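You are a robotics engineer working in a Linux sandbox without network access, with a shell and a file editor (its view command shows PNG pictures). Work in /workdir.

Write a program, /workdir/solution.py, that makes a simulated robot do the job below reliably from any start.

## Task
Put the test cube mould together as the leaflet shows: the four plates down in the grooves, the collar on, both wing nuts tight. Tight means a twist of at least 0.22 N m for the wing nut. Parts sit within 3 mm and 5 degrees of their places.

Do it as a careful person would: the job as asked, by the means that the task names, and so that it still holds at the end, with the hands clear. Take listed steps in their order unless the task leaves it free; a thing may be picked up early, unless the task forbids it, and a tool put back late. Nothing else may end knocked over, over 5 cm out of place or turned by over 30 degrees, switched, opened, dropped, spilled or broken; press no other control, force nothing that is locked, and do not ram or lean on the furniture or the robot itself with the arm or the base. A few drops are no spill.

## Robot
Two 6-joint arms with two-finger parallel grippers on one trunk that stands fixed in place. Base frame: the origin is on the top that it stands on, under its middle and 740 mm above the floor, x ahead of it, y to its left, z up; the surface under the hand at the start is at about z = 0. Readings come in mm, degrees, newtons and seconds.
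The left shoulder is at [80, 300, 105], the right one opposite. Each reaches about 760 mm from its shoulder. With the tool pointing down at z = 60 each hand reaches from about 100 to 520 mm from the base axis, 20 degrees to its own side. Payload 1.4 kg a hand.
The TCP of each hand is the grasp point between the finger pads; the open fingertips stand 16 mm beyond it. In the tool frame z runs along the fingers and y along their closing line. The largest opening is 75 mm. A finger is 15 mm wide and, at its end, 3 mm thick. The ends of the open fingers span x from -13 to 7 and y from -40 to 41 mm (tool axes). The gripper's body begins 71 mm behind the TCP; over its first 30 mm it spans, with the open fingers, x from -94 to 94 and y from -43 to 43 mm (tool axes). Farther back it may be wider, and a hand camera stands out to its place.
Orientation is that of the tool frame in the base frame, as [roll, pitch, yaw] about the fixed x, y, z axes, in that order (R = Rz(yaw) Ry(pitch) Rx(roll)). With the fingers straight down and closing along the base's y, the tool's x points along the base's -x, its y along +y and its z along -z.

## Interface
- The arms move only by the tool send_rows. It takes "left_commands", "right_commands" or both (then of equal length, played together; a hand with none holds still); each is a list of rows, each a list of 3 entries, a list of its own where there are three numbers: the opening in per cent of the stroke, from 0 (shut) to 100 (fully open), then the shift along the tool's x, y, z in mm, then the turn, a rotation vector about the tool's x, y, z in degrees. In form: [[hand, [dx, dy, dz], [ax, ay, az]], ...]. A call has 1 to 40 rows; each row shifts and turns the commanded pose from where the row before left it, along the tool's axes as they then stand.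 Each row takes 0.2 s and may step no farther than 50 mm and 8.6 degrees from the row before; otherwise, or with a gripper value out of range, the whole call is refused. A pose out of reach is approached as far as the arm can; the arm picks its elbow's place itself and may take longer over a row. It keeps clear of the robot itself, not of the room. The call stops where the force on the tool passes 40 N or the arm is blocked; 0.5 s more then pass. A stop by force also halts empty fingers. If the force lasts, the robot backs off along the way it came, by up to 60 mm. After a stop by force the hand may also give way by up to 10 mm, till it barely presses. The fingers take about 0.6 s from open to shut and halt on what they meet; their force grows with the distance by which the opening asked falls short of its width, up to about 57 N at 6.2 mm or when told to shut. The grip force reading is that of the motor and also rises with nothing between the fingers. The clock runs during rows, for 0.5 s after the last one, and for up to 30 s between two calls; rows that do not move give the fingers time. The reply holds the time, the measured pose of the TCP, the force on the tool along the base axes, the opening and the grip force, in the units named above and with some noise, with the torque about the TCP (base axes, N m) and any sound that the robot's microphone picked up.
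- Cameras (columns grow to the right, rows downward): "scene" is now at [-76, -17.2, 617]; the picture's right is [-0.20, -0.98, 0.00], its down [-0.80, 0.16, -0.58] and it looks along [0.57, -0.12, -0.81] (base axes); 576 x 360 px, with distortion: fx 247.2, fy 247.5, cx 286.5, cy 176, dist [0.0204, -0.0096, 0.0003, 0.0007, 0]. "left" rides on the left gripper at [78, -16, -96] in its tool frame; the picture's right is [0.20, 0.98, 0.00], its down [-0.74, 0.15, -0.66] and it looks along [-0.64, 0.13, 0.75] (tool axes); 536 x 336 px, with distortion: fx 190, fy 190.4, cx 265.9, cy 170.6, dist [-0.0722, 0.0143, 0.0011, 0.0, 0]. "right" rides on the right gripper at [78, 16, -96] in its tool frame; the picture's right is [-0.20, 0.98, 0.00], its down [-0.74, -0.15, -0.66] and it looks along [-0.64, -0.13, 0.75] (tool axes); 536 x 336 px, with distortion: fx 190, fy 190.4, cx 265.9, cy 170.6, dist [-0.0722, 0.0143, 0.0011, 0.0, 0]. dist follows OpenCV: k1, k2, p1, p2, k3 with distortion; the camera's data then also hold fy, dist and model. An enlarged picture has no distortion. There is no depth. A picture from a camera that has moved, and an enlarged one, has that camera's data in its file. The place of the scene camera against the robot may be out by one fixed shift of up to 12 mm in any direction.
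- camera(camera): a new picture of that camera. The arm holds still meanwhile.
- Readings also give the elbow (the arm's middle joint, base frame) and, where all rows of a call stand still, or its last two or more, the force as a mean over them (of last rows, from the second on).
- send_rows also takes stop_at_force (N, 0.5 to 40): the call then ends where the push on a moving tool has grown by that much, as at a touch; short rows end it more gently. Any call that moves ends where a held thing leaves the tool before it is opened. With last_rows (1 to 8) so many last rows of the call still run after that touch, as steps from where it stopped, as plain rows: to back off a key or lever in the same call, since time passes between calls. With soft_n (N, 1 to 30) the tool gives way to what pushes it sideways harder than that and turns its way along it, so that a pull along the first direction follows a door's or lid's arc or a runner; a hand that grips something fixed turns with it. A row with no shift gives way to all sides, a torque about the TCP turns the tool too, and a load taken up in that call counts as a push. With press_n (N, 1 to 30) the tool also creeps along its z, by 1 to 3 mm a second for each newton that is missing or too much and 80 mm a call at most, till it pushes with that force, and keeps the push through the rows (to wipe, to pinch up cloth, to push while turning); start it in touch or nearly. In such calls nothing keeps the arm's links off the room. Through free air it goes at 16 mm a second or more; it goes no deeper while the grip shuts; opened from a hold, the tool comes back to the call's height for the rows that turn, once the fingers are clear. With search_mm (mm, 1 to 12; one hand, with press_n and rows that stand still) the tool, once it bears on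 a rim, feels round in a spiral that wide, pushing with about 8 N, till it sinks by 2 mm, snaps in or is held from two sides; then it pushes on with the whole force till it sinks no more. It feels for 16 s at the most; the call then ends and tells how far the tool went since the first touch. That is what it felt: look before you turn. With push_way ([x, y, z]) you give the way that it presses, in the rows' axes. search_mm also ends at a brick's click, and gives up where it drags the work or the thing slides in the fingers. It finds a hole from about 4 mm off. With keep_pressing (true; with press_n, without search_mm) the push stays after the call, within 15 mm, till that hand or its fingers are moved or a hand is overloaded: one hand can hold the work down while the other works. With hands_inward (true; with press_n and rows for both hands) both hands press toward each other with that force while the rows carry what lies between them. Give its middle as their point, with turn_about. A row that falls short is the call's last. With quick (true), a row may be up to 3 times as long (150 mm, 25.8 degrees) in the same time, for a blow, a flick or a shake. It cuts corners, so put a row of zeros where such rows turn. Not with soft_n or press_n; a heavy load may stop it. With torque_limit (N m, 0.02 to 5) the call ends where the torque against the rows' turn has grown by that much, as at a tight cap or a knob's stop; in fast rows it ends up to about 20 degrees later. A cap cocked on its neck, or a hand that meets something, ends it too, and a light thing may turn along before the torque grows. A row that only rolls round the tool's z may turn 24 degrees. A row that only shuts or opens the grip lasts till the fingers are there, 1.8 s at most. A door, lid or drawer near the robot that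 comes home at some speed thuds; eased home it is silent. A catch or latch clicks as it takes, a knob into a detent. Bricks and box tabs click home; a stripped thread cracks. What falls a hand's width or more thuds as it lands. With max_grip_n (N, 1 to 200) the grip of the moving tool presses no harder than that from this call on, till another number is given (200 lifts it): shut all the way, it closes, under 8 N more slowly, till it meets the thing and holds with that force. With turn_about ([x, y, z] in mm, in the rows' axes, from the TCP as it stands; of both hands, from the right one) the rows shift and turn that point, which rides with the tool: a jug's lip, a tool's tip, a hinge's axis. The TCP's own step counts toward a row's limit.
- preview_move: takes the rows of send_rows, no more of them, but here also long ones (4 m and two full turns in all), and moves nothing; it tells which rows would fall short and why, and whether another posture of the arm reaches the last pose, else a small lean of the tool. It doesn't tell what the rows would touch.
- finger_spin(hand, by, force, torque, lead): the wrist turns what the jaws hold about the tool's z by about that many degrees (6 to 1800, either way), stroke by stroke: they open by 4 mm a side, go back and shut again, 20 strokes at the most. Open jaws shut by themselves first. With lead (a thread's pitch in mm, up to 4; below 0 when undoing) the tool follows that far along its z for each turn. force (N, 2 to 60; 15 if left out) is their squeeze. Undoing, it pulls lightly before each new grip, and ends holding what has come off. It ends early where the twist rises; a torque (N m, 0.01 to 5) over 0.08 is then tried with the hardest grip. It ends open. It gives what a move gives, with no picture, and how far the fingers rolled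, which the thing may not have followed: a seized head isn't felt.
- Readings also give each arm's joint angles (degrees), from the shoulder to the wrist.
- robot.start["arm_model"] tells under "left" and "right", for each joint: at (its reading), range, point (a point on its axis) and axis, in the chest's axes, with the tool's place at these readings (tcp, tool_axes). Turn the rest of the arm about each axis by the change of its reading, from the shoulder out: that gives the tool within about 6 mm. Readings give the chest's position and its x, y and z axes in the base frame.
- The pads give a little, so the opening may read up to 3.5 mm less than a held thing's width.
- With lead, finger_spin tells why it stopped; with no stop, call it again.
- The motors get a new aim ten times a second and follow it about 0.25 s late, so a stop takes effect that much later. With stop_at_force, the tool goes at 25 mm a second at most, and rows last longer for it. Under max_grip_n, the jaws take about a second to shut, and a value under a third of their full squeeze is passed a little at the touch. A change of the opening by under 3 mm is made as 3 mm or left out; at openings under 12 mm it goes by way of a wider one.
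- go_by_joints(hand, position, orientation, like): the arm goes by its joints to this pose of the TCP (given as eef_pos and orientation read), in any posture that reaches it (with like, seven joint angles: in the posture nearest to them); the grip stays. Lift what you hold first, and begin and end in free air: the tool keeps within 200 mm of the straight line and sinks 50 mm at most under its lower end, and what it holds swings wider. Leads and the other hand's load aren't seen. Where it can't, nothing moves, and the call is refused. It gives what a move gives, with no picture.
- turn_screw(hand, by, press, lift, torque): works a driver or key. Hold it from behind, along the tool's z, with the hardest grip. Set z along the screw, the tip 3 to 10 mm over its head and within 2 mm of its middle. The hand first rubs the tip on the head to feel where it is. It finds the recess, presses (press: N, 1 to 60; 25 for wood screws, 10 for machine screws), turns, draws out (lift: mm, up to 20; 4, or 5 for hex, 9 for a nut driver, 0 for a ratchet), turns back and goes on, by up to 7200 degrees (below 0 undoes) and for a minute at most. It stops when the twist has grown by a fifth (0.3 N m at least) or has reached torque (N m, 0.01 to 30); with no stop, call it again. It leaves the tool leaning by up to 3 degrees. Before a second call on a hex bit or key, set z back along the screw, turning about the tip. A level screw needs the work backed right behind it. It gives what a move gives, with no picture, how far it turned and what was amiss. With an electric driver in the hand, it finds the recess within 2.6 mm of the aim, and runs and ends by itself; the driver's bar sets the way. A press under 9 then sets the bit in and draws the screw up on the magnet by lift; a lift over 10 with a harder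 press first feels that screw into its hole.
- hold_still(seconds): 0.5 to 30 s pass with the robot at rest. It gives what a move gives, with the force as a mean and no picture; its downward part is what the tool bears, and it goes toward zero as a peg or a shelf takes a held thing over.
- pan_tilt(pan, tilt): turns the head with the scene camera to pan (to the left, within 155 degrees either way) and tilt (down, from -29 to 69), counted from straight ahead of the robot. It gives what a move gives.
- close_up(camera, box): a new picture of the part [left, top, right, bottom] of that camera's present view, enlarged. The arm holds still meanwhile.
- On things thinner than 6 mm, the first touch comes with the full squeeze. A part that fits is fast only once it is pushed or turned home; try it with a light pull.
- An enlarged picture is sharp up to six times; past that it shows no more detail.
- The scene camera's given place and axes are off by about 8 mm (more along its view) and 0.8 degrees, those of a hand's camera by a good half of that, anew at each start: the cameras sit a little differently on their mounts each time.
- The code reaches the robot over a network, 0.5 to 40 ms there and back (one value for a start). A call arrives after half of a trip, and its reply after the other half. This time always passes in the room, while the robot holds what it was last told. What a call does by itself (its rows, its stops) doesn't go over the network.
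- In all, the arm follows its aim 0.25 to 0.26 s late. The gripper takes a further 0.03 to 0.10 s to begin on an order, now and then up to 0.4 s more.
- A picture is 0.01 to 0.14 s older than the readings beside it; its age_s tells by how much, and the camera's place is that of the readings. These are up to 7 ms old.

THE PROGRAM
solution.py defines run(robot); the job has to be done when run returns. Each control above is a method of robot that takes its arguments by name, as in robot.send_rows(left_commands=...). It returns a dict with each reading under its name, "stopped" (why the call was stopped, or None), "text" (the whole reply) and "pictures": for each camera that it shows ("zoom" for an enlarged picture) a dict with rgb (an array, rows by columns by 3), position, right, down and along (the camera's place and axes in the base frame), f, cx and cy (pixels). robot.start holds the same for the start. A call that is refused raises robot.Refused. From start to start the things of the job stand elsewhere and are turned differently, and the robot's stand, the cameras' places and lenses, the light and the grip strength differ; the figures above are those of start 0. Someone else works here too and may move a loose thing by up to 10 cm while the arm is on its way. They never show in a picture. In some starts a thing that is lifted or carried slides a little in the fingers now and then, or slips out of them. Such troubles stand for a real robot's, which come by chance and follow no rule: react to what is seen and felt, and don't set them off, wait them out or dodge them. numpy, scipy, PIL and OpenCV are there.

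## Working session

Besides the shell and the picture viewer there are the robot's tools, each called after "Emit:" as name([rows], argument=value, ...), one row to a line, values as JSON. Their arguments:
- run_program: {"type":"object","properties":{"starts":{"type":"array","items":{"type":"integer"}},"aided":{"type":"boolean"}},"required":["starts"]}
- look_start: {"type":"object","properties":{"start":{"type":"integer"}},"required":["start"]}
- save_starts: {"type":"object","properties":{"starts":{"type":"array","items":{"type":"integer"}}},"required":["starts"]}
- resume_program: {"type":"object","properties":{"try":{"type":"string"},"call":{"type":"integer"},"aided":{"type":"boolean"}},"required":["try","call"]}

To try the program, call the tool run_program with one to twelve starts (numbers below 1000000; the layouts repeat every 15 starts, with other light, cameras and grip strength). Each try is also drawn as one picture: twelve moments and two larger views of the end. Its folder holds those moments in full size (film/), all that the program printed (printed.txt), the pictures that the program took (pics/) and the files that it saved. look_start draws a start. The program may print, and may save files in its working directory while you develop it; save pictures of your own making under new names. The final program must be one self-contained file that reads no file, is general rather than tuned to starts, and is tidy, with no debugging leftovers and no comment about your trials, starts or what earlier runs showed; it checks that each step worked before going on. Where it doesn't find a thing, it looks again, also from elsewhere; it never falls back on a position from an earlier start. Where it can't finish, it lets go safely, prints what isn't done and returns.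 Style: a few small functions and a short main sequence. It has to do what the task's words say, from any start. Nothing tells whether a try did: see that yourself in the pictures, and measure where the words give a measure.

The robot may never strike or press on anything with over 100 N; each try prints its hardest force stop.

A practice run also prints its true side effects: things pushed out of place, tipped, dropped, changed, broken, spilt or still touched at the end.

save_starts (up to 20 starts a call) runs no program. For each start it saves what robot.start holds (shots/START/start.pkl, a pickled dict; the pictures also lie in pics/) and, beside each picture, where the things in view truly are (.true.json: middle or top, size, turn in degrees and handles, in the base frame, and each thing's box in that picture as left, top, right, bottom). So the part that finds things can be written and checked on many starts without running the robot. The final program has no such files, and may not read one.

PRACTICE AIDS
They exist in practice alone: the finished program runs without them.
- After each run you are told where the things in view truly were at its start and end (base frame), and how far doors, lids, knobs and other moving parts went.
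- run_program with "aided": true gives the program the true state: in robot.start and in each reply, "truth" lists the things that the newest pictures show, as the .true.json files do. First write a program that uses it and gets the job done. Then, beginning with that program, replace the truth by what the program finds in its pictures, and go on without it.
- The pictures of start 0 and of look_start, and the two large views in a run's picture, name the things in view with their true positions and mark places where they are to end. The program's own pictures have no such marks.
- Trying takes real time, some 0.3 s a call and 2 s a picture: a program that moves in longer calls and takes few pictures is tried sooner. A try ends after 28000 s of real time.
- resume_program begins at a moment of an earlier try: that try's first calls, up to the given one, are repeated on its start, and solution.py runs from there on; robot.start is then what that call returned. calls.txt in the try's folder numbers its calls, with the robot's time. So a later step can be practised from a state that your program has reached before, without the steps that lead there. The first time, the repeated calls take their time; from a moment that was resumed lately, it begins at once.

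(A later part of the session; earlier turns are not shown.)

```bash
cd /workdir && cat src/p5_arm.py src/p6_space.py
```

```text
# ---------------------------------------------------------------- one arm

def camera_pose(picture):
    return pose(picture['position'], Rotation.from_matrix(np.c_[picture['right'], picture['down'], picture['along']]).as_matrix())


class Arm:
    """An arm with its gripper and camera. Postures and poses are the true ones, unless they are called read."""
    # The calibration: offsets of the six joints, sag of shoulder and elbow, tilt of the camera,
    # height of the stand, and further offsets of the joints that hold only near the present posture.
    LOCAL = np.array([.15, .15, .2, .25, .25, .25])
    UNCERTAINTY = np.r_[[2.5] * 6, .5, .5, .5, .5, .5, 2, LOCAL]
    FRICTION = np.array([.05, .2, .05, .3, .4, .5])  # how far each joint trails its aim

    def __init__(self, robot, hand):
        self.robot, self.hand, self.calibration = robot, hand, np.zeros(18)
        self.take(robot.start)
        self.lens = robot.start['pictures'][hand]
        self.mount, self.mount_error = inv(self.read_pose) @ camera_pose(self.lens), np.zeros(3)
        self.aim, self.in_step, self.opening = self.read_pose, False, 75
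        self.bias, self.friction, self.way = np.zeros(6), self.FRICTION.copy(), np.zeros(6)
        self.held = self.grasp = self.hold = None  # the thing in the fingers, how it was taken, and its pose in the tool frame
        self.slipped = None  # the thing that has just left them

    def take(self, reply):
        position, orientation, self.joints, self.width, torque = (
            reply[f'{self.hand}_{name}'] for name in ('eef_pos', 'orientation', 'joint angles', 'grip_width', 'ft_torque'))
        self.read_pose = pose(position, Rotation.from_euler('xyz', orientation, degrees=True).as_matrix())
        self.twist, self.stopped = torque[2], reply.get('stopped')

    def adjust(self, step):
        self.calibration += step

    def offsets(self, q, change=0):
        c = self.calibration + change
        upper, fore = np.sin(np.radians([q[..., 1], q[..., 1] + q[..., 2] - 14]))
        return c[:6] + c[12:] + np.multiply.outer(c[6] * (upper + .7 * fore), np.eye(6)[1]) + np.multiply.outer(c[7] * fore, np.eye(6)[2])

    def posture(self, change=0):
        q = inverse(self.hand, self.read_pose)
        return q + self.offsets(q, change)

    def tool(self, q=None, change=0):
        return shift(z=(self.calibration + change)[11]) @ forward(self.hand, self.posture(change) if q is None else q)

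    def eye(self, change=0, q=None):
        tilt = pose(TOUCH) @ turn(*(self.calibration + change)[8:11]) @ pose(-TOUCH)
        return self.tool(q, change) @ tilt @ pose(self.mount_error) @ self.mount

    def solve(self, T):
        return inverse(self.hand, shift(z=-self.calibration[11]) @ T)

    def slack(self, q):
        """How far the postures are from the nearest joint limit or the stretched elbow; negative beyond."""
        read = q - self.offsets(q)
        return np.nan_to_num(np.minimum(np.minimum(read - LOW, HIGH - read).min(-1), (read[..., 2] - 28) / 3), nan=-99)

    def shapes(self):
        frames = links(self.hand, self.posture())
        return [(hand_shape(round(self.width)), frames[6]), (UPPER_ARM, frames[1]), (FOREARM, frames[2])]

    def send(self, aims, rest=2, **options):
        """Sends read poses as rows, then some rows of rest. Tells whether they all ran."""
        rows, last = [], self.aim
        for aim in list(aims) + list(aims[-1:] or [last]) * rest:
            move = difference(aim, last, last[:3, 3])
            shares = np.linspace(0, 1, int(max(norm(move[:3]) / 48, norm(move[3:]) / 8.4)) + 2)[1:]
            for via in [nudge(last, share * move, last[:3, 3]) for share in shares]:
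                step, last = inv(last) @ via, via
                rows.append((via, [self.opening / .75, step[:3, 3].tolist(), rotvec(step).tolist()]))
        for k in range(0, len(rows), 40):
            vias, commands = zip(*rows[k:k + 40])
            reply = self.robot.send_rows(**{self.hand + '_commands': list(commands)}, **options)
            self.take(reply)
            fell_short = 'out of reach' in reply['text']
            self.aim = self.read_pose if self.stopped or fell_short else vias[-1]
            self.in_step &= not fell_short
            if self.held and (self.width < self.grasp.width / 2 or 'left the tool' in str(self.stopped)):
                self.slipped, self.held = self.held, None
                raise Trouble(f'the {self.slipped.kind.name} slipped out of the fingers')
            if fell_short:
                raise Trouble(f'the {self.hand} arm fell short of its aim')
            if self.stopped:
                return False
        return True

    def get_in_step(self):
        """Makes the commanded pose, which the rows count from, a known one."""
        orientation = Rotation.from_matrix(self.aim[:3, :3]).as_euler('xyz', degrees=True)
        self.take(self.robot.go_by_joints(hand=self.hand, position=self.aim[:3, 3].tolist(), orientation=orientation.tolist(), like=self.joints))
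        self.in_step = True

    def follow(self, postures, **options):
        """Goes through the postures, leading each joint by its friction."""
        last, aims = self.posture(), []
        for q in postures:
            moves = np.abs(q - last) > .03 + .25 * self.FRICTION
            self.way, last = np.where(moves, np.sign(q - last), self.way), np.where(moves, q, last)
            aim = q - self.offsets(q) + self.bias + self.way * self.friction
            aims.append(forward(self.hand, np.clip(aim, LOW + .2, HIGH - .2)))
        return self.send(aims, **options)

    def learn_lead(self, start, goal):
        """Takes what a move through free air fell short into the lead of the joints."""
        miss = np.clip(goal - self.posture(), -2, 2)
        self.bias += miss * np.where(np.abs(miss) > .5, .8, .5)
        if np.abs(goal - start).max() < 5:
            self.friction = np.clip(self.friction + .2 * miss.clip(-.4, .4) * self.way, 0, 1)

    def swing(self, corners):
        """Goes by straight joint moves from posture to posture."""
        if not self.in_step:
            self.get_in_step()
        start, postures = self.posture(), []
        for a, b in zip([start] + corners, corners):
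            T = forward(self.hand, np.linspace(a, b, 11))
            count = max(norm(np.diff(T[:, :3, 3], axis=0), axis=1).sum() / 30, np.abs(b - a).sum() / 6)
            postures += list(np.linspace(a, b, int(count) + 2)[1:]) + [b]
        if not self.follow(postures):
            raise Trouble(f'the {self.hand} arm was stopped on its way')
        self.learn_lead(start, corners[-1])

    def line(self, T, step=6, **options):
        """Moves the tool straight to a pose, by so many mm or degrees a row. Tells whether it got there unstopped."""
        start = self.tool()
        touch = apply(start, TOUCH)
        move = difference(T, start, touch)
        shares = np.linspace(0, 1, int(max(norm(move[:3]), norm(move[3:])) / step) + 2)[1:]
        postures = self.solve(np.array([nudge(start, share * move, touch) for share in shares]))
        if self.slack(postures[-1]) < -1 or np.isnan(postures).any():
            raise Trouble(f'the {self.hand} arm cannot reach that far')
        return self.follow(postures, **options)

    def settle(self, T, within=.6, tries=5):
        """Brings the tool exactly to a pose in free air."""
        for _ in range(tries):
            start = self.posture()
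            miss = difference(T, self.tool(), apply(T, TOUCH))
            if norm(miss[:3]) < within and norm(miss[3:]) < within / 2:
                break
            if not self.line(T, stop_at_force=25) if norm(miss[:3]) > 8 else not self.line(T):
                raise Trouble(f'the {self.hand} hand met something')
            self.learn_lead(start, self.solve(T))

    def grip(self, opening):
        self.opening = opening
        self.send([], 3)

    def picture(self, points=None, margin=0):
        """A picture of the points with a margin in mm around them, or of all that the camera sees."""
        size = np.array(self.lens['rgb'].shape[1::-1])
        box = np.r_[0, 0, size]
        if points is not None:
            X = apply(inv(self.eye()), points)
            rays = X[:, :2] / np.maximum(X[:, 2:], 1)
            squared = np.minimum((rays**2).sum(1, keepdims=True), 3)
            k1, k2 = self.lens['dist'][:2]
            pixels = rays * (1 + k1 * squared + k2 * squared**2) * self.lens['f'] + (self.lens['cx'], self.lens['cy'])
            pixels, per_mm = pixels.clip(0, size), self.lens['f'] / max(X[:, 2].mean(), 50)
            half = (np.ptp(pixels, axis=0) / 2 + margin * per_mm) / size
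            half = np.clip(max(*half, per_mm / 6), 1 / 12, .5) * size
            centre = np.clip((pixels.min(0) + pixels.max(0)) / 2, half, size - half)
            box = np.r_[centre - half, centre + half]
        return self.robot.close_up(camera=self.hand, box=[int(round(b)) for b in box])['pictures']['zoom']

    def view(self, own, points=None, margin=0):
        picture = self.picture(points, margin)
        self.read_pose = camera_pose(picture) @ inv(self.mount)
        return View(picture, self.eye(), own)

    def find_fingers(self):
        """Measures where the camera sits against the open fingers."""
        jaws = Shape([s for k, s in enumerate(finger_solids(self.width)) if k % 3 < 2], spacing=1)
        view = View(self.picture(apply(self.tool(), jaws.corners[jaws.corners[:, 2] > -20]), 8), self.mount)
        fit = best_fit(view, jaws, [], [np.eye(4)], np.diag(np.square([6, 6, 6, .2, .2, .2])))
        if fit.score > .2:
            self.mount_error = -fit.drift[:3]
        return fit.score > .2


# ---------------------------------------------------------------- keeping clear

def box(low, high, T=np.eye(4), radius=0):
    """An obstacle: the pose that leads into its frame, its half sizes, and the radius by which it is rounded."""
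    low, high = np.array(low, float), np.array(high, float)
    return np.float32(inv(T @ pose((low + high) / 2))), np.float32((high - low) / 2), radius


def boxes_of(shape, T):
    return [box(s.min((0, 1)), s.max((0, 1)), T) for s in shape.solids]


def arm_boxes(hand, q):
    frames = links(hand, q)
    return [box((0, 0, 0), (0, 0, 264), frames[1], 50), box((0, 0, 10), (245, 0, 60), frames[2], 45),
            box((0, 0, -74), (45, 0, 0), frames[3], 40), box((-80, -35, -150), (90, 35, -5), frames[6], 25)]


def leaflet_boxes(T):
    """Its sloping front, its inside, and the wall behind it."""
    return [box((-210, 0, 0), (210, 30, 305), T @ shift(y=-96) @ turn(x=-29.5), 8), box((-210, 0, 0), (210, 96, 170), T, 8),
            box((-2000, 100, -100), (2000, 900, 1500), T)]


TRUNK_BOXES = [box((0, 0, 0), (0, 0, 25), radius=55), box((0, 0, 0), (0, 0, 640), turn(y=-10), 32),
               box((-130, -20, 590), (-60, 20, 640), radius=50)] + [box((20, y - 105, 0), (100, y + 105, 6)) for y in (-300, 300)]


def balls(points, radius):
    return np.c_[points, np.full(len(points), radius)]


ARM_BALLS = {1: balls(grid([0], [0], [90, 150, 210, 264]), 50), 2: balls(grid([40, 95, 150, 200, 245], [0], [50]), 45),
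             3: balls([(0, 0, -40), (45, 0, -74)], 38)}


@lru_cache(None)
def hand_balls(hand, opening):
    """Balls (x, y, z, radius) in the tool frame that stand for the gripper and its camera."""
    parts = [balls([(85, -16 * MIRROR[hand], -105)], 31), balls([(45, 0, -130), (0, 0, -135)], 24),
             balls(grid([-44], [0], [-130, -170]), 38), balls(grid([-66, -22], [-22, 22], [-98]), 28)]
    for z, back, out, radius in ((14.5, -5, 1.5, 1.6), (7, -12, 2.4, 2.2), (-2, -20, 3.3, 2.9), (-12, -29, 4.3, 3.6),
                                 (-23, -39, 7, 5.5), (-36, -54, 10, 7.5), (-58, -94, 14, 11)):
        parts.append(balls(grid(np.linspace(back + radius, 7 - radius, 3 + (z < 0)), np.array([-1, 1]) * (opening / 2 + out), [z]), radius))
    return np.concatenate(parts)


def held_balls(shape, hold):
    cells = np.unique(np.round(shape.points / 10), axis=0, return_index=True)[1]
    return balls(apply(hold, shape.points[cells]), 2)


def distance(points, obstacle):
    into, half, radius = obstacle
    beyond = np.abs(points @ into[:3, :3].T + into[:3, 3]) - half
    return np.sqrt(np.square(np.maximum(beyond, 0)).sum(-1)) + np.minimum(beyond.max(-1), 0) - radius


def clearance(hand, q, tool_balls, obstacles, skim=False, enough=30):
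    """How far the arm, in each of the postures, keeps from the obstacles, from itself and from the bench.

    With skim, the fingers may come as near to the bench as they like.
    """
    frames = links(hand, q)
    groups = [(frames[6], tool_balls)] + [(frames[j], b) for j, b in ARM_BALLS.items()]
    points, radii = np.float32(np.concatenate([apply(T, b[:, :3]) for T, b in groups], 1)), np.concatenate([b[:, 3] for _, b in groups])
    count = len(tool_balls)
    gaps = points[..., 2] - radii
    gaps = np.minimum(np.where(skim & (radii < 12) & (gaps > -1), enough, gaps), enough)
    pedestal = box((0, 0, 0), (0, 0, 105), shift(60, 300 * MIRROR[hand]), 52)
    own = np.minimum(distance(points[:, :count], pedestal),
                     distance(apply(inv(frames[1]), points[:, :count]), box((0, 0, 0), (0, 0, 264), radius=50)))
    gaps[:, :count] = np.minimum(gaps[:, :count], own - radii[:count])
    centres = points[:, :count].mean(1, keepdims=True)
    sizes = (norm(points[:, :count] - centres, axis=2) + radii[:count]).max(1)
    for obstacle in obstacles:
        near = distance(centres[:, 0], obstacle) < sizes + enough
        gaps[near, :count] = np.minimum(gaps[near, :count], distance(points[near, :count], obstacle) - radii[:count])
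        gaps[:, count:] = np.minimum(gaps[:, count:], distance(points[:, count:], obstacle) - radii[count:])
    return gaps.min(1)


def raised(arm, T, height):
    """The posture with the tool higher up than T, leaning outward no more than it has to; None if there is none."""
    T = shift(z=height) @ T
    outward = np.arctan2(T[1, 3] - 300 * MIRROR[arm.hand], T[0, 3] - 60)
    leans = [np.r_[0, 0, 0, np.sin(outward) * a, -np.cos(outward) * a, 0] for a in range(0, 70, 3)]
    postures = arm.solve(np.array([nudge(T, lean, T[:3, 3]) for lean in leans]))
    good = np.flatnonzero(arm.slack(postures) > 1.5)
    return postures[good[0]] if len(good) else None


def route(arm, goal, gaps, margin=28):
    """Postures that lead the arm to the goal by straight joint moves; gaps gives the clearance of postures.

    The way keeps the margin, but for its ends, from which it draws away, and for going straight up or down there.
    """
    ends, chance = np.array([arm.posture(), goal]), np.random.default_rng(0)
    lifts = [(q, end) for end in (0, 1) for height in (0, 15, 35, 60, 100, 150, 220)
             for q in [raised(arm, arm.tool(ends[end]), height) if height else ends[end]] if q is not None]
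    around, columns = (np.array(column) for column in zip(*lifts))
    tips, at_ends = arm.tool(ends)[:, :3, 3], gaps(ends)
    last = list(columns).index(1)

    def free(q, rate):
        away = norm(arm.tool(q)[:, None, :3, 3] - tips, axis=2)
        return gaps(q) >= np.minimum((at_ends - 2.5 + rate * away).min(1), margin)

    for count, rate in ((0, .3), (150, .3), (150, .1), (500, .03)):
        a, b = around[chance.integers(len(around), size=(2, count))]
        extra = a + (b - a) * chance.random((count, 1)) + chance.normal(size=(count, 6)) * chance.uniform(3, 40, (count, 1))
        extra = extra[arm.slack(extra) > 1]
        nodes = np.concatenate([around, extra[free(extra, rate)] if len(extra) else extra])
        lengths = norm((nodes[:, None] - nodes) * (7, 7, 6, 4, 3, 2), axis=2) + 40
        checked = set()
        for _ in range(400):
            total, before = dijkstra(lengths, indices=last, return_predecessors=True)
            if total[0] > 1e8:
                break
            path = [0]
            while path[-1] != last:
                path.append(before[path[-1]])
            for i, j in zip(path, path[1:]):
                upright = max(i, j) < len(around) and columns[i] == columns[j]
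                if (i, j) not in checked and not free(np.linspace(nodes[i], nodes[j], int(lengths[i, j] / 8)), 0 if upright else rate).all():
                    lengths[i, j] = lengths[j, i] = 1e9
                    break
                checked.add((i, j))
            else:
                return list(nodes[path[1:]])
    raise Trouble(f'the {arm.hand} arm finds no free way')
```

```bash
cd /workdir && cat src/p7_bench.py src/p9_task.py
```

```text
# ---------------------------------------------------------------- the bench: looking and getting about

def lookout(swing, way=1):
    """A high posture in which the hand camera looks straight down."""
    return np.array([swing, -15, 85, 80, 90 - 33 * way, 103 * way], float)


PARKED = lookout(-35)
LOOKOUTS = [lookout(-27), lookout(35), lookout(27, -1), lookout(-85), lookout(-30, -1), lookout(80, -1), lookout(-140), lookout(-90, -1)]


def notches(view, T, others):
    """How much more the top of a side looks notched toward its +y than toward its -y."""
    points = apply(T, [(x + dx, y, 49.8) for x in GROOVES for y in (3, -3) for dx in (-7, 0, 7)])
    pixels = view.project(points)
    shows = (view.frames(pixels) & unhidden(points, view.T[:3, 3], view.own + others)).reshape(4, 6).all(1)
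    tones = view.sample(view.tone, pixels[None]).reshape(4, 2, 3, 3)
    contrast = norm(tones[:, :, 1] - tones[:, :, ::2].mean(2), axis=2)
    return (contrast[:, 0] - contrast[:, 1]).clip(-.4, .4)[shows].sum()


class Bench:
    """The arms, the things whose places are known, and those that are still to be found."""

    def __init__(self, robot):
        self.arms = [Arm(robot, hand) for hand in MIRROR]
        self.things, self.lost = [], [Thing(kind) for kind in KINDS for _ in range(kind.count)]
        self.mould, self.estimate, self.wood = self.lost[0], Estimate(), {}
        self.chance, self.ground = np.random.default_rng(0), None
        for arm in self.arms:
            self.estimate.reset(arm, arm.UNCERTAINTY)

    def all(self, kind):
        return [thing for thing in self.things if thing.kind is kind]

    def other(self, arm):
        return self.arms[arm is self.arms[0]]

    def add(self, thing, across, yaw):
        self.things.append(thing)
        self.estimate.reset(thing, resting(thing.kind, across, yaw))

    def lose(self, thing):
        self.things.remove(thing)
        self.lost.append(thing)

    def obstacles(self, *without):
        things = [thing for thing in self.things if thing not in without]
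        return TRUNK_BOXES + [b for t in things for b in (leaflet_boxes(t.T) if t.kind is LEAFLET else boxes_of(t.shape, t.T))]

    def gaps(self, arm):
        """A function that gives the clearance of the arm and of what it holds, for postures."""
        other = self.other(arm)
        obstacles = self.obstacles() + arm_boxes(other.hand, other.posture())
        tool_balls = hand_balls(arm.hand, round(arm.width))
        if arm.held:
            tool_balls = np.r_[tool_balls, held_balls(arm.held.shape, arm.hold)]
        return lambda q: clearance(arm.hand, q, tool_balls, obstacles)

    def travel(self, arm, goal):
        arm.swing(route(arm, goal, self.gaps(arm)))

    def park(self, arm):
        if np.abs(arm.posture() - PARKED).max() > 12:
            self.travel(arm, PARKED)

    def view(self, arm, points=None, margin=0):
        self.estimate.fade(arm)
        return arm.view(arm.shapes() + self.other(arm).shapes() + [(TRUNK, np.eye(4))], points, margin)

    def cover(self, arm, but):
        """What may hide a thing, other than the robot."""
        held = [(arm.held.shape, arm.tool() @ arm.hold)] if arm.held and arm.held is not but else []
        return held + [(thing.shape, thing.T) for thing in self.things if thing is not but]

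    def match(self, arm, thing, view, hints=(), least=.3):
        """The fit of a thing in the view; None if it is not there."""
        guesses = [thing.T] + [nudge(thing.T, np.array([0, 0, 0, 0, 0, 180]), thing.middle)] * (not thing.sure)
        fit = best_fit(view, thing.shape, self.cover(arm, thing), guesses, self.estimate.expect(arm, thing)[1], hints)
        return fit if fit.score > least and fit.surprise < 45 else None

    def learn(self, arm, thing, view, fit):
        thing.T, thing.sure = fit.guess, True
        self.estimate.absorb(arm, thing, fit)
        if thing.kind is SIDE:
            thing.evidence += notches(view, fit.T, self.cover(arm, thing))
            if thing.evidence < 0:
                thing.T, thing.evidence = thing.T @ HALF_TURN, -thing.evidence

    def look(self, arm, thing, hint=None, least=.3):
        """Measures a thing in a close-up. Tells whether it is there."""
        margin = 8 + 3 * np.sqrt(np.diag(self.estimate.expect(arm, thing)[1])[:3].max())
        view = self.view(arm, apply(thing.T if hint is None else hint, thing.shape.points), min(margin, 25))
        fit = self.match(arm, thing, view, [] if hint is None else [hint], least)
        if fit:
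            self.learn(arm, thing, view, fit)
        return bool(fit)

    def check(self, arm, thing):
        """Measures a thing anew, and gives up the move if it is not as it was."""
        before = thing.T
        if not self.look(arm, thing):
            self.estimate.reset(thing, resting(thing.kind, 6, 4 + 5 * thing.kind.wobble))
            if not self.look(arm, thing, least=.5):
                self.lose(thing)
                raise Trouble(f'the {thing.kind.name} is not where it was')
        if norm(rotvec(inv(before) @ thing.T)) > 90:
            raise Trouble(f'the {thing.kind.name} stands the other way round')

    @staticmethod
    def in_sight(view, shape, T):
        """The share of a shape's edges that nothing hides and that lie in the picture."""
        facing = shape.visible(apply(inv(T), view.T[:3, 3]))
        return len(seen_edges(view, shape, T, [])) / max(len(facing), 1)

    def candidates(self, arm, view, kind, centre, reach):
        """The poses in which the colours of the view suggest a thing of this kind, the likeliest first."""
        tone = wood_tone(view)
        self.wood[arm] = self.wood.get(arm, (5, .5, .1)) if tone is None else tone
        images = colours(view, self.wood[arm])
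        found = [f for p in kind.patterns for f in p.spot(view, images[p.colour], centre, reach)]
        return [T for _, T in sorted(found, key=lambda f: -f[0]) if self.in_sight(view, kind.shape, T) > .35]

    def is_taken(self, arm, kind, T):
        """Whether a thing at this pose would be one that is known already, or out of all reach."""
        at = apply(T, kind.shape.middle)
        for thing in self.things:
            leeway = 2 * np.sqrt(np.diag(self.estimate.expect(arm, thing)[1])[:2].max())
            if thing.kind is kind and norm(at - thing.middle) < 25 + leeway:
                return True
            if min(distance(at, b) for b in boxes_of(thing.shape, thing.T)) < 3:
                return True
        return norm((at[0] - 60, abs(at[1]) - 300)) > (900 if kind is LEAFLET else 700)

    def examine(self, arm, thing, T):
        """Takes a close look whether a lost thing is at about this pose, and if so counts it among the known ones."""
        before, thing.T, thing.sure, thing.evidence = thing.T, T, False, 0
        self.estimate.reset(thing, resting(thing.kind, 12, 4 + 2 * thing.kind.wobble))
        view = self.view(arm, apply(T, thing.shape.corners), 25)
        fit = self.match(arm, thing, view, least=.5)
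        if not fit or self.is_taken(arm, thing.kind, fit.T):
            thing.T = before
            return
        self.lost.remove(thing)
        self.things.append(thing)
        self.learn(arm, thing, view, fit)

    def scan(self, arm):
        """Looks from where the arm stands at the big things that are known, then for those that are lost."""
        view = self.view(arm)
        for thing in self.all(BASE) + self.all(COLLAR):
            if self.in_sight(view, thing.shape, thing.T) > .5:
                for T in self.candidates(arm, view, thing.kind, thing.middle, 100)[:1]:
                    self.look(arm, thing, min((T, T @ HALF_TURN), key=lambda way: norm(rotvec(inv(way) @ thing.T))), .5)
        for kind in (BASE, COLLAR, RACK, SIDE, PLATE, NUT, LEAFLET):
            if any(thing.kind is kind for thing in self.lost):
                spots = [T for T in self.candidates(arm, view, kind, view.T[:3, 3], 620) if not self.is_taken(arm, kind, T)]
                for T in spots[:4]:
                    wanted = [thing for thing in self.lost if thing.kind is kind]
                    if wanted and not self.is_taken(arm, kind, T):
                        self.examine(arm, wanted[0], T)

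    def seek(self, stops, least=0):
        """Scans from one lookout after the other, at least so many, till nothing is lost."""
        for count, (arm, q) in enumerate(stops):
            if count >= least and not self.lost:
                break
            if self.visit(arm, q):
                self.scan(arm)
        self.lost = [thing for thing in self.lost if thing.kind is not LEAFLET]
        if self.lost:
            raise Trouble('not found: ' + ', '.join(thing.kind.name for thing in self.lost))

    def find_again(self):
        """Looks for what is lost, first from the lookouts that are nearest to where it was."""
        stops = [(arm, q + self.chance.uniform(-6, 6) * np.eye(6)[0]) for arm in self.arms for q in LOOKOUTS]
        place = self.lost[0].middle[:2]
        self.seek(sorted(stops, key=lambda stop: norm(apply(stop[0].eye(q=stop[1]), (0, -60, 450))[:2] - place)))

    def survey(self):
        """Gets the arms ready and finds all the things."""
        for arm in self.arms:
            arm.swing([np.r_[arm.posture()[0], PARKED[1:4], arm.posture()[4:]], LOOKOUTS[0]])
            if not any(arm.find_fingers() for _ in range(3)):
                raise Trouble(f'the {arm.hand} camera does not make out its fingers')
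            arm.grip(0)
        self.seek([(arm, q + turned * np.eye(6)[0]) for turned in (0, 20) for q in LOOKOUTS for arm in self.arms], 4)
        rack, = self.all(RACK)
        rack.shape = RACK_BODY
        for slot in RACK_SLOTS:
            self.add(Thing(PLATE, rack.T @ slot), 3, 2)
        self.ground = Delaunay([(60, -300), (60, 300)] + [thing.middle[:2] for thing in self.things])

    def visit(self, arm, q):
        """Takes the arm to a lookout, unless that is too near to something."""
        if clearance(arm.hand, q[None], hand_balls(arm.hand, 0), self.obstacles(), enough=60)[0] < 40:
            return False
        self.park(self.other(arm))
        self.travel(arm, q)
        return True




# ---------------------------------------------------------------- the job

FITTINGS = (Fitting(SIDE, [shift(0, -PIN_Y, FLOOR), shift(0, PIN_Y, FLOOR) @ HALF_TURN], 1, PIN_TOP - FLOOR, PIN_X),
            Fitting(PLATE, [shift(x, 0, FLOOR) @ turn(z=90) for x in GROOVES], 2, WALL_TOP - FLOOR, 26.5, 5),
            Fitting(COLLAR, [shift(z=WALL_TOP)], 2, STUD_TOP - COLLAR_TOP + 7, STUD_X),
            Fitting(NUT, [shift(x, 0, STUD_TOP - 3) for x in (-STUD_X, STUD_X)], 24, 3, np.inf))


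def bring(bench, fitting, seats):
    """Makes one move toward filling one of the seats: a part goes in, or to a rest from which it can."""
    places = [seat @ way for seat in seats for way in fitting.ways]
    for relays in (False, True):
        cost, arm, grasp, target, thing = min(((*plan(bench, thing, bench.mould.T @ places, fitting.entry, relays), thing)
                                               for thing in bench.all(fitting.kind)), key=lambda move: move[0])
        if cost < RELAY + 1:
            break
    if cost == np.inf:
        bench.lose(thing)
        raise Trouble(f'no way found to move a {fitting.kind.name}')
    pick(bench, arm, thing, grasp)
    if not isinstance(target, int):
        return set_down(bench, arm, target)
    insert(bench, arm, fitting, places[target])
    T = bench.mould.T @ places[target]
    if fitting.kind is NUT:
        angle = min(free_turn(arm, T, inv(arm.hold), grasp.opening, bench.obstacles()), 120)
        T = screwed(T, [screw(arm, T, angle, 5, TIGHT)[0]])[0]
    release(bench, arm, T)


def sits_in(bench, thing, fitting, seat):
    """Whether a part was last seen in this seat; for a nut, whether it is on that stud."""
    seen = inv(bench.mould.T @ seat) @ thing.T
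    if fitting.kind is NUT:
        return norm(seen[:2, 3]) < 5 and abs(seen[2, 3]) < 12
    return norm(seen[:3, 3]) < 2.5 and min(norm(rotvec(seen @ way)) for way in fitting.ways) < 3


def advance(bench, fitting, seats):
    """Makes the next move with the parts of one kind, and strikes off the seat of a part that is home."""
    for k, seat in enumerate(seats):
        for thing in bench.all(fitting.kind):
            if sits_in(bench, thing, fitting, seat):
                if fitting.kind is not NUT or stroke(bench, thing, seat[0, 3]):
                    place = inv(bench.mould.T) @ on_axis(bench, thing, seat[0, 3]) if fitting.kind is NUT else seat
                    bench.mould.shape = joined([(bench.mould.shape, np.eye(4)), (thing.shape, place)])
                    bench.things.remove(thing)
                    del seats[k]
                return
    bring(bench, fitting, seats)


def fit_all(bench, fitting, seats):
    """Fills the seats, taking up the work again after what goes wrong."""
    failures = 0
    for _ in range(120):
        if not seats:
            return
        try:
            recover(bench)
            advance(bench, fitting, seats)
        except Trouble as trouble:
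            print('Once more:', trouble)
            failures += 1
            if failures > 6:
                break
    raise Trouble(f'it does not work with a {fitting.kind.name}')


def clear_hands(bench):
    try:
        bench.lost.clear()
        recover(bench)
        for arm in bench.arms:
            bench.park(arm)
    except Trouble as trouble:
        print('The hands may not be clear:', trouble)


def run(robot):
    bench = Bench(robot)
    empty = {fitting: list(fitting.seats) for fitting in FITTINGS}
    try:
        bench.survey()
        for fitting, seats in empty.items():
            fit_all(bench, fitting, seats)
    except (Trouble, robot.Refused) as trouble:
        print('Giving up:', trouble)
    clear_hands(bench)
    undone = [f'{len(seats)} x {fitting.kind.name}' for fitting, seats in empty.items() if seats]
    print('Not done: ' + ', '.join(undone) if undone else 'The mould is together and both nuts are tight.')
```

```bash
cd /workdir && cat src/p8_handling.py; cat exp/debug.py; cat exp/xp3.py
```

```text
# ---------------------------------------------------------------- choosing how to take a part

HOVER = 14  # the room that a hand or a part keeps before it goes down
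RELAY = 5   # the cost of setting a part down on the way


def posture_costs(arm, poses, opening, obstacles, lift):
    """How awkward it is to have the tool at each of the poses, and lift higher; infinite where it cannot be."""
    low, high = arm.solve(poses), arm.solve(shift(z=lift) @ poses)
    slack = np.minimum(arm.slack(low), arm.slack(high))
    costs, good = np.full(len(poses), np.inf), slack > .5
    if good.any():
        gaps = clearance(arm.hand, np.r_[low[good], high[good]], hand_balls(arm.hand, opening), obstacles, True, 15).reshape(2, -1).min(0)
        costs[good] = np.where(gaps > 1, np.maximum(7 - slack[good], 0)**2 / 8 + np.maximum(10 - gaps, 0)**2 / 12, np.inf)
    return costs


def hold_costs(bench, thing, poses, lift=None):
    """The cost of holding the thing at each pose, for each arm and grasp."""
    obstacles = bench.obstacles(thing)
    return np.array([g.cost / 2 + posture_costs(arm, poses @ g.T, g.opening, obstacles, lift or thing.kind.depth + HOVER)
                     for arm in bench.arms for g in thing.kind.grasps])


def rest_poses(bench, thing, count=500):
    """Poses in which the thing could be set down, clear of all else and well within the bench top."""
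    spots = bench.chance.uniform(bench.ground.min_bound, bench.ground.max_bound, (20 * count, 2))
    rests = [pattern.rest for pattern in thing.kind.patterns]
    poses = np.array([shift(x, y) @ turn(z=bench.chance.uniform(0, 360)) @ rests[k % len(rests)]
                      for k, (x, y) in enumerate(spots[bench.ground.find_simplex(spots) >= 0])])
    points = np.float32(apply(poses, held_balls(thing.shape, np.eye(4))[:, :3]))
    for obstacle in bench.obstacles(thing) + [box((60, y, 0), (60, y, 105), radius=52) for y in (-300, 300)]:
        free = distance(points, obstacle).min(1) > 20
        poses, points = poses[free], points[free]
    return poses[:count]


def plan(bench, thing, goals, entry, relays):
    """The first move on the best way to one of the goals: its cost, arm, grasp, and which goal or else which rest."""
    holds = [(arm, grasp) for arm in bench.arms for grasp in thing.kind.grasps]
    take = hold_costs(bench, thing, thing.T[None])[:, 0]
    seat = hold_costs(bench, thing, goals, entry + HOVER) + [[0 if grasp.seats else np.inf] for _, grasp in holds]
    ends, targets = seat, list(range(len(goals)))
    if relays:
        rests = rest_poses(bench, thing)
        costs, targets = hold_costs(bench, thing, rests), targets + list(rests)
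        for _ in range(3):
            onward = (costs + ends.min(1, keepdims=True)).min(0) + RELAY
            ends = np.c_[seat, costs + onward]
    k, j = np.unravel_index((take[:, None] + ends).argmin(), ends.shape)
    return take[k] + ends[k, j], *holds[k], targets[j]


# ---------------------------------------------------------------- taking and setting down

def reach(bench, arm, T):
    q = arm.solve(T)
    if arm.slack(q) < 0:
        raise Trouble(f'the {arm.hand} arm cannot reach that far')
    bench.travel(arm, q)


def approach(bench, arm, thing, hover, length):
    """Brings the tool over a thing; hover gives the tool's pose from the thing's.

    On the way it looks from higher up, and from where the camera sees the near end of so long a part.
    """
    T = hover(thing.T)
    ahead = unit(T[:3, 0] * (1, 1, 0)) * max(length / 2 - 60, 0)
    views = [raised(arm, pose(share * ahead) @ T, 50) for share in (1, .6, 0)]
    gaps = bench.gaps(arm)
    for q in [q for q in views if q is not None and gaps(q[None])[0] > 12][:1]:
        bench.travel(arm, q)
        bench.check(arm, thing)
    reach(bench, arm, hover(thing.T))
    bench.check(arm, thing)


def take_hold(arm, grasp, T, depth):
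    """Goes down from above and shuts the fingers on a part at T. Tells whether they have it as they should."""
    goal = T @ grasp.T
    arm.settle(shift(z=depth + 4) @ goal, 1.2)
    if arm.line(goal, stop_at_force=22):
        arm.settle(goal, 1, 2)
        arm.grip(0)
    if arm.stopped or not -4 < arm.width - grasp.width < 1.5:
        back_off(arm, grasp.opening, shift(z=depth + HOVER) @ goal)
        return False
    return True


def pick(bench, arm, thing, grasp):
    bench.park(bench.other(arm))
    arm.grip(grasp.opening)
    up = shift(z=thing.kind.depth + HOVER)
    approach(bench, arm, thing, lambda T: up @ T @ grasp.T, np.ptp(thing.shape.corners[:, 0]))
    if not take_hold(arm, grasp, thing.T, thing.kind.depth):
        raise Trouble(f'the {thing.kind.name} was not caught')
    bench.things.remove(thing)
    off = difference(inv(arm.tool()) @ thing.T, inv(grasp.T), TOUCH)
    arm.held, arm.grasp, arm.hold = thing, grasp, nudge(inv(grasp.T), off * (1, 0, 1, 0, 1, 0), TOUCH)
    arm.line(up @ thing.T @ grasp.T)
    look_at_held(bench, arm)


def back_off(arm, opening, T):
    arm.grip(opening)
    arm.line(T)


def look_at_held(bench, arm):
    """Measures how the part sits in the fingers, where it may have stayed or slid."""
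    shape, loose = arm.held.shape, 1 + arm.held.kind.wobble
    view = bench.view(arm, apply(arm.tool() @ arm.hold, shape.points), 12)
    tool = arm.tool()
    axes = np.kron(np.eye(2), tool[:3, :3])
    still, slid = (best_fit(view, shape, bench.cover(arm, arm.held), [tool @ arm.hold], axes @ np.diag(np.square(sigmas)) @ axes.T)
                   for sigmas in ((.7, .4, .7, .3 * loose, .6 * loose, .4 * loose), (4, .5, 4, .4 * loose, 4 * loose, .6 * loose)))
    fit = slid if slid.score > still.score + .04 or still.surprise > 16 else still
    if fit.score < .3:
        raise Trouble(f'the {arm.held.kind.name} does not show in the fingers')
    arm.hold = inv(tool) @ fit.T


def release(bench, arm, T):
    """Lets go of the part, which should then rest at T, lifts the hand off it and looks at it."""
    thing, arm.held = arm.held, None
    thing.T = T
    bench.add(thing, 1.5, 1 + thing.kind.wobble)
    back_off(arm, arm.grasp.opening, shift(z=thing.kind.depth + HOVER) @ arm.tool())
    bench.check(arm, thing)


def set_down(bench, arm, T):
    reach(bench, arm, shift(z=arm.held.kind.depth + HOVER) @ T @ inv(arm.hold))
    look_at_held(bench, arm)
    arm.settle(shift(z=5) @ T @ inv(arm.hold), 1)
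    arm.line(shift(z=-2) @ T @ inv(arm.hold), 2)
    release(bench, arm, T)


def recover(bench):
    """Puts things right after a move that went wrong: finds what was lost, and sets down what is still held."""
    for arm in bench.arms:
        if arm.slipped:
            arm.slipped.T = arm.tool() @ arm.hold
            bench.lost.append(arm.slipped)
            arm.slipped = None
            arm.grip(arm.grasp.opening)
            arm.swing([q for q in [raised(arm, arm.tool(), 60)] if q is not None] or [arm.posture()])
    if bench.lost:
        bench.find_again()
    for arm in bench.arms:
        if arm.held:
            rests = rest_poses(bench, arm.held)
            costs = posture_costs(arm, rests @ inv(arm.hold), arm.grasp.opening, bench.obstacles(), arm.held.kind.depth + HOVER)
            if np.isinf(costs).all():
                raise Trouble(f'no place found to set the {arm.held.kind.name} down')
            set_down(bench, arm, rests[(costs + norm(rests[:, :2, 3] - arm.tool()[:2, 3], axis=1) / 100).argmin()])


# ---------------------------------------------------------------- putting a part in its place

class Fitting:
    """How the parts of one kind go onto the mould.

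    Each seat takes a part in so many ways round. The part first meets the mould entry mm above its seat,
    at two places span mm from its middle. It is tilted by tilt, so that these go in one after the other.
    """

    def __init__(self, kind, seats, ways, entry, span, tilt=0):
        self.kind, self.seats, self.entry, self.span, self.tilt = kind, seats, entry, span, tilt
        self.ways = [turn(z=360 * k / ways) for k in range(ways)]

    def entering(self, depth, lean, press=0, sway=0, phase=0):
        """The pose against its seat for a part that is in by depth, with its end on the side of lean low and drawn outward."""
        lean *= np.clip((8 - depth) / 4.5, 0, 1) * bool(self.tilt)
        x = lean * np.clip(depth + .5, -1.2, 1.5) + sway * np.cos(phase) * (.3 if self.tilt else 1)
        return (shift(x, sway * np.sin(phase), self.entry - depth - press) @ turn(y=lean * self.tilt)
                @ turn(z=np.degrees(.9 * sway * np.cos(phase) / self.span)))


def work_in(arm, fitting, seat, lean, depth):
    """Presses lightly and sways the held part ever wider till it is in by depth. Tells whether it got there."""
    sway, before = .7, -99
    for _ in range(14):
        now = fitting.entry - (inv(seat) @ arm.tool() @ arm.hold)[2, 3]
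        sway, before = sway + .5 * (now < before + 1), now
        if now > depth or sway > 3.5:
            break
        ways = [fitting.entering(now, lean, 2.5, sway, phase) for phase in np.linspace(0, 2 * np.pi, int(4 + 8 * sway))]
        arm.follow(arm.solve(seat @ ways @ inv(arm.hold)), rest=1)
    return now > depth


def insert(bench, arm, fitting, place):
    """Lowers the held part into its place on the mould."""
    def tool_pose(mould, depth, lean):
        return mould @ place @ fitting.entering(depth, lean) @ inv(arm.hold)

    mould = bench.mould
    lean = max((1, -1), key=lambda way: arm.slack(arm.solve(tool_pose(mould.T, -HOVER, way))))
    approach(bench, arm, mould, lambda T: tool_pose(T, -HOVER, lean), np.ptp(arm.held.shape.corners[:, 0]))
    for _ in range(3):
        look_at_held(bench, arm)
        seat = mould.T @ place
        arm.settle(tool_pose(mould.T, -2.5 - fitting.tilt / 2, lean), .7, 4)
        arm.line(shift(z=-4.5 - fitting.tilt / 2) @ tool_pose(mould.T, -2.5 - fitting.tilt / 2, lean), 1)
        if work_in(arm, fitting, seat, lean, min(6, fitting.entry - 1.5)):
            now = inv(seat) @ arm.tool() @ arm.hold
            arm.line(seat @ shift(*now[:2, 3], -2.5) @ turn(z=rotvec(now)[2]) @ inv(arm.hold), 3, stop_at_force=25)
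            if work_in(arm, fitting, seat, lean, fitting.entry - 2):
                return
        arm.line(tool_pose(mould.T, -8, lean))
        bench.check(arm, mould)
    raise Trouble(f'the {arm.held.kind.name} does not go in')


# ---------------------------------------------------------------- turning a nut

PITCH = 1.25
TIGHT = .3  # N m
NUT_LIFT = 24
TURNING_GRASPS = (grasps((0, 0, 17), 90, (0, -13, 13, -26, -39, -50), 39, 18)
                  + grasps((0, 0, 8.5), 0, (0, -13, 13, -26, -39, -50), 16, 18, .5))


def screwed(T, angles):
    return np.array([T @ shift(z=-PITCH * angle / 360) @ turn(z=-angle) for angle in angles])


def free_turn(arm, T, tool, opening, obstacles):
    """How far the arm can screw a nut down from T, with the tool at this pose in the nut's frame."""
    angles = np.arange(0, 226, 7.5)
    poses = screwed(T, angles) @ tool
    good = np.isfinite(posture_costs(arm, poses, opening, obstacles, NUT_LIFT)) & (arm.slack(arm.solve(poses)) > 2)
    return angles[np.logical_and.accumulate(good)].max(initial=0)


def screw(arm, T, angle, step, limit):
    """Screws the gripped nut down from T. Tells how far it turned, and whether the twist ended that."""
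    start = arm.tool()
    angles = np.linspace(0, angle, int(angle / step) + 2)[1:]
    free = arm.follow(arm.solve(screwed(T, angles) @ inv(T) @ start), torque_limit=limit)
    return (-rotvec(inv(T) @ arm.tool() @ inv(start) @ T)[2] + 45) % 360 - 45, not free


def on_axis(bench, nut, stud):
    """The nut's pose, set straight on its stud."""
    seen = inv(bench.mould.T) @ nut.T
    return bench.mould.T @ shift(stud, 0, seen[2, 3]) @ turn(z=np.degrees(np.arctan2(seen[1, 0], seen[0, 0])))


def stroke(bench, nut, stud):
    """Takes hold of a nut on its stud and turns it as far as one grip goes. Tells whether it is then tight."""
    obstacles, T = bench.obstacles(nut), on_axis(bench, nut, stud)
    options = [(free_turn(arm, T, grasp.T, grasp.opening, obstacles), arm, grasp) for arm in bench.arms for grasp in TURNING_GRASPS]
    angle, arm, grasp = max(options, key=lambda o: min(o[0], 180) * (1 - .2 * o[2].cost) - norm(o[1].tool()[:2, 3] - T[:2, 3]) / 10)
    if not angle:
        raise Trouble('the nut is out of reach')
    bench.park(bench.other(arm))
    arm.grip(grasp.opening)
    reach(bench, arm, shift(z=NUT_LIFT) @ T @ grasp.T)
    bench.check(arm, bench.mould)
    bench.check(arm, nut)
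    T = on_axis(bench, nut, stud)
    if not take_hold(arm, grasp, T, NUT_LIFT - 6):
        raise Trouble('the nut was not caught')
    try:
        low = (inv(bench.mould.T) @ T)[2, 3] - COLLAR_TOP < 2.5
        turned, stuck = screw(arm, T, angle, 3 if low else 7.5, TIGHT)
        nut.T = screwed(T, [turned])[0]
        bench.estimate.reset(nut, (.5, .5, .5, 1, 1, 8))
    finally:
        back_off(arm, grasp.opening, shift(z=NUT_LIFT) @ arm.tool())
    return stuck and low


# ---------------------------------------------------------------- DEBUG LAYER (practice only)
import time as _time, pickle as _pickle, os as _os, traceback as _tb, io as _io, builtins as _bi
np.set_printoptions(precision=1, suppress=True, linewidth=200)
_LOG = open('dbg.txt', 'w'); _N = [0]; _CALLS = [0]; _T = [0.]
_os.makedirs('fits', exist_ok=True); _os.makedirs('states', exist_ok=True)
def dbg(*a):
    _bi.print(f'[{_CALLS[0]} t{_T[0]:.0f}]', *a, file=_LOG, flush=True)
def print(*a):
    dbg('PRINT', *a)
    if not str(a[0]).startswith('Once'): _bi.print(*a)
def fmt(T):
    r = Rotation.from_matrix(T[:3, :3]).as_euler('xyz', degrees=True)
    return f'({T[0,3]:.1f},{T[1,3]:.1f},{T[2,3]:.1f}|{r[0]:.1f},{r[1]:.1f},{r[2]:.1f})'
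def draw(view, shape, T, others, im=None, colour=(255, 0, 255)):
    if im is None: im = cv2.resize(view.rgb, None, fx=2, fy=2, interpolation=cv2.INTER_CUBIC)
    for u, v in view.project(apply(T, shape.points[seen_edges(view, shape, T, others)])) * 2 + .5:
        cv2.circle(im, (int(u * 8), int(v * 8)), 6, colour, -1, cv2.LINE_AA, 3)
    return im
_best_fit = best_fit; _LASTVIEW = [None, None]
def best_fit(view, shape, others, guesses, spread, *a, **k):
    t0 = _time.time(); fit = _best_fit(view, shape, others, guesses, spread, *a, **k); _N[0] += 1
    name = next((kind.name for kind in KINDS if kind.shape is shape), 'mould' if len(shape.solids) > 7 else 'jaws')
    dbg(f'fit#{_N[0]} {name} sc={fit.score:.2f} su={fit.surprise:.0f} {fmt(fit.T)} d={getattr(fit, "drift", None)} sig={np.sqrt(np.diag(spread))} {_time.time()-t0:.1f}s')
    _pickle.dump(dict(views=[dict(rgb=cv2.imencode('.jpg', v.rgb, [1, 95, cv2.IMWRITE_JPEG_SAMPLING_FACTOR, cv2.IMWRITE_JPEG_SAMPLING_FACTOR_444])[1], f=v.f, cx=v.centre[0], cy=v.centre[1], T=v.T, own=[(s.solids, T) for s, T in v.own]) for v in [view]],
                      shape=([np.float32(s) for s in shape.solids], shape.rims, name), others=[([np.float32(x) for x in s.solids], T) for s, T in others], guesses=guesses, spread=spread, a=a, k=k, T=fit.T), open(f'fits/{_N[0]:03d}.pkl', 'wb'))
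    return fit
def _wrap(cls, name, show):
    f = getattr(cls, name)
    def g(self, *a, **k):
        r = f(self, *a, **k)
        s = show(self, r, *a, **k)
        if s: dbg(s)
        return r
    setattr(cls, name, g)
_wrap(Arm, 'find_fingers', lambda s, r: f'fingers {s.hand} {r} {s.mount_error}')
_wrap(Arm, 'swing', lambda s, r, c: f'swing {s.hand} n={len(c)} to {c[-1]} miss {s.posture() - c[-1]}')
_wrap(Arm, 'settle', lambda s, r, T, *a, **k: f'settle {s.hand} {fmt(T)} miss {difference(s.tool(), T, apply(T, TOUCH))}')
_wrap(Arm, 'line', lambda s, r, T, *a, **k: f'  line {s.hand} {k or ""} miss {difference(s.tool(), T, apply(T, TOUCH))} F={np.array(_LAST[0].get(s.hand + "_ft_force"))} w={s.width} {s.stopped or ""}')
_wrap(Arm, 'grip', lambda s, r, o: f'grip {s.hand} {o} -> {s.width} force {_LAST[0].get(s.hand + "_gripper_force")}')
_wrap(Bench, 'candidates', lambda s, r, arm, view, kind, *a: f'cand {kind.name} ' + ' '.join(fmt(T) for T in r[:4]) if r else '')
_wrap(Bench, 'survey', lambda s, r: 'SURVEY ' + ' '.join(f'{t.kind.name}{t.middle.round()}' for t in s.things))
_plan = plan
def plan(bench, thing, goals, entry, relays):
    t0 = _time.time(); r = _plan(bench, thing, goals, entry, relays)
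    dbg(f'plan {thing.kind.name} at {thing.middle} relays={relays}: cost {r[0]:.1f} {r[1].hand} grasp {thing.kind.grasps.index(r[2])} -> {r[3] if isinstance(r[3], int) else fmt(r[3])} {_time.time()-t0:.1f}s'); return r
_Trouble_init = Trouble.__init__
def _ti(self, *a): dbg('TROUBLE', *a); _Trouble_init(self, *a)
Trouble.__init__ = _ti
_look_at_held = look_at_held
def look_at_held(bench, arm):
    h = arm.hold; _look_at_held(bench, arm); dbg('held moved', difference(arm.hold, h, TOUCH), 'w', arm.width)
_work_in = work_in
def work_in(arm, fitting, seat, lean, depth):
    f = arm.follow; tr = []
    def show():
        P = inv(seat) @ arm.tool() @ arm.hold; tr.append(np.r_[P[:3, 3], rotvec(P)] - (0, 0, fitting.entry, 0, 0, 0))
    def g(*a, **k): r = f(*a, **k); show(); return r
    show(); arm.follow = g
    try: r = _work_in(arm, fitting, seat, lean, depth)
    finally: del arm.follow
    dbg(f'WORK {arm.held.kind.name} to {depth} {r} n={len(tr) - 1} z={np.array(tr)[:, 2]} first={tr[0]} last={tr[-1]}'); return r
_screw = screw
def screw(arm, T, angle, step, limit):
    t = arm.twist; z = arm.tool()[2, 3]; r = _screw(arm, T, angle, step, limit)
    dbg(f'SCREW {arm.hand} {fmt(T)} want {angle} step {step} -> {r[0]:.1f} {r[1]} twist {t} -> {arm.twist} dz {arm.tool()[2, 3] - z:.1f} w {arm.width} F={np.array(_LAST[0].get(arm.hand + "_ft_force"))}'); return r
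_notches = notches
def notches(*a): r = _notches(*a); dbg(f'notch {r:.2f}'); return r
_OBS = []
_absorb = Estimate.absorb
def absorb(self, arm, thing, fit):
    _OBS.append(dict(n=_N[0], hand=arm.hand, read=arm.read_pose, mount=pose(arm.mount_error) @ arm.mount, eye=arm.eye(), T=fit.T, info=fit.information, kind=thing.kind.name, id=id(thing), cal=arm.calibration.copy(),
                     about=apply(fit.T, thing.shape.middle), score=fit.score, held=arm.held and arm.held.kind.name, way=arm.way))
    _pickle.dump(_OBS, open('obs.pkl', 'wb')); _absorb(self, arm, thing, fit)
Estimate.absorb = absorb
_LAST = [{}]
class _Robot:
    def __init__(self, robot): self._r, self.start, self.Refused = robot, robot.start, robot.Refused
    def __getattr__(self, name):
        def call(**k):
            _CALLS[0] += 1
            try: r = getattr(self._r, name)(**k)
            except self.Refused as e:
                dbg('REFUSED', name, e); raise
            if 'time' in r: _T[0] = r['time']; _LAST[0] = r
            if r.get('stopped'): dbg('STOPPED', name, r['stopped'])
            extra = [l for l in r['text'].split('\n') if l and not l.startswith(('time:', 'left_', 'right_', 'chest', 'head')) and 'joints allow' not in l and l != r.get('stopped')]
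            if name != 'close_up' and extra: dbg('   text:', name, ' | '.join(extra)[:300])
            return r
        return call
_Bench_init = Bench.__init__; _B = []
def _init(self, robot): _B.append(self); _Bench_init(self, robot)
Bench.__init__ = _init
# ---- saved states, for resume_program
def _named():
    d = {c.__name__: c for c in (Arm, Bench, Thing, Estimate, Shape)}
    for kind in KINDS:
        d['kind' + kind.name] = kind; d['shape' + kind.name] = kind.shape
        d.update({f'grasp{kind.name}{i}': g for i, g in enumerate(kind.grasps)})
    return d
class _P(_pickle.Pickler):
    def persistent_id(self, o):
        if isinstance(o, _Robot): return 'robot'
        if isinstance(o, np.ndarray) and o.dtype == np.uint8 and o.ndim == 3: return ('rgb', o.shape)
        return self.ids.get(id(o))
class _U(_pickle.Unpickler):
    def persistent_load(self, k): return np.zeros(k[1], np.uint8) if isinstance(k, tuple) else self.names[k]
_advance = advance
def advance(bench, fitting, seats):
    with open(f'states/{_CALLS[0]:04d}_{fitting.kind.name}{len(seats)}.pkl', 'wb') as f:
        p = _P(f); p.ids = {id(v): k for k, v in _named().items()}; p.dump((bench, fitting.kind.name, seats, _N[0], _CALLS[0]))
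    n = len(seats); _advance(bench, fitting, seats)
    if len(seats) < n: dbg('HOME', fitting.kind.name)
def _resume(robot, path):
    u = _U(open(path, 'rb')); u.names = dict(_named(), robot=robot)
    bench, name, left, _N[0], _CALLS[0] = u.load(); _B.append(bench)
    for a in bench.arms:
        for k, v in dict(in_step=True, slipped=None).items(): a.__dict__.setdefault(k, v)
    names = [f.kind.name for f in FITTINGS]
    try:
        for fitting in FITTINGS[names.index(name):]:
            fit_all(bench, fitting, left if fitting.kind.name == name else list(fitting.seats))
    except Trouble as t: print('Giving up:', t)
    clear_hands(bench)
_run = run
def run(robot):
    t0 = _time.time()
    try: _resume(_Robot(robot), RESUME) if 'RESUME' in globals() else _run(_Robot(robot))
    except Exception:
        dbg(_tb.format_exc()); _bi.print(_tb.format_exc().split('\n')[-2])
    for t in _B[0].things: dbg('thing', t.kind.name, t.middle, fmt(t.T))
    for a in _B[0].arms: dbg('cal', a.hand, a.calibration, 'gap', a.friction * 10)
    dbg(f'real {_time.time()-t0:.0f}s')
RESUME = '/workdir/runs/015_start4/states/0088_plate4.pkl'
class Done(Exception): pass
def insert(bench, arm, fitting, place):
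    mould = bench.mould
    approach(bench, arm, mould, lambda T: T @ place @ shift(z=64) @ inv(arm.hold), 55)
    look_at_held(bench, arm)
    seat = mould.T @ place
    def now():
        Q = inv(seat) @ arm.tool() @ arm.hold
        return np.r_[Q[:3, 3] - (0, 0, 50), rotvec(Q)]
    errs = [(0, 0, 0), (1.5, 0, 0), (-1.5, 0, 0), (0, 1.5, 0), (0, -1.5, 0), (2.5, 1, 1), (-2.5, 1, -1), (1, 2.5, 1.5), (-1, -2.5, 1.5), (0, 0, 0)]
    for n, err in enumerate(errs):
      for method in 'sway', 'peck':
        def P(x, y, z, yaw=0): return seat @ shift(x + err[0], y + err[1], 50 + z) @ turn(z=yaw + err[2]) @ inv(arm.hold)
        arm.line(P(0, 0, 6)); arm.settle(P(0, 0, 2.5), .7, 3)
        arm.line(P(0, 0, -3.5), 1.5); tr = [now()]
        k = 0
        while tr[-1][2] > -2.3 - (tr[0][2] if tr[0][2] < -2.3 else 0) * 0 and k < 14:
            k += 1
            if method == 'sway':
                if k > 7: break
                r = 1 + .6 * k
                arm.follow(arm.solve(np.array([P(r * np.cos(a), r * np.sin(a), tr[-1][2] - 2.5 if k == 1 else -2.8, r * np.cos(2 * a)) for a in np.linspace(0, 2 * np.pi, int(4 + 4 * r))])), rest=1)
            else:
                r, a = .85 * np.sqrt(k), 2.4 * k
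                x, y = r * np.cos(a), r * np.sin(a)
                arm.follow(arm.solve(np.array([P(tr[-1][0] - err[0], tr[-1][1] - err[1], 2.5), P(x, y, 2.5), P(x, y, 2.5), P(x, y, 1), P(x, y, -.5), P(x, y, -2), P(x, y, -3.5)])), rest=1)
            tr.append(now())
        d = tr[-1]
        arm.line(P(d[0] - err[0], d[1] - err[1], d[2] - 4), 1.5); e = now()
        dbg(f'X {method} err={err} n={len(tr)} first {tr[0][:3]} last {d[:3]} then {e[2]:.1f} z={np.array(tr)[:, 2]}')
        arm.line(P(e[0] - err[0], e[1] - err[1], 6), 3)
      if n % 3 == 2: arm.line(P(0, 0, 12)); bench.check(arm, mould); look_at_held(bench, arm); seat = mould.T @ place
    raise Done()
```

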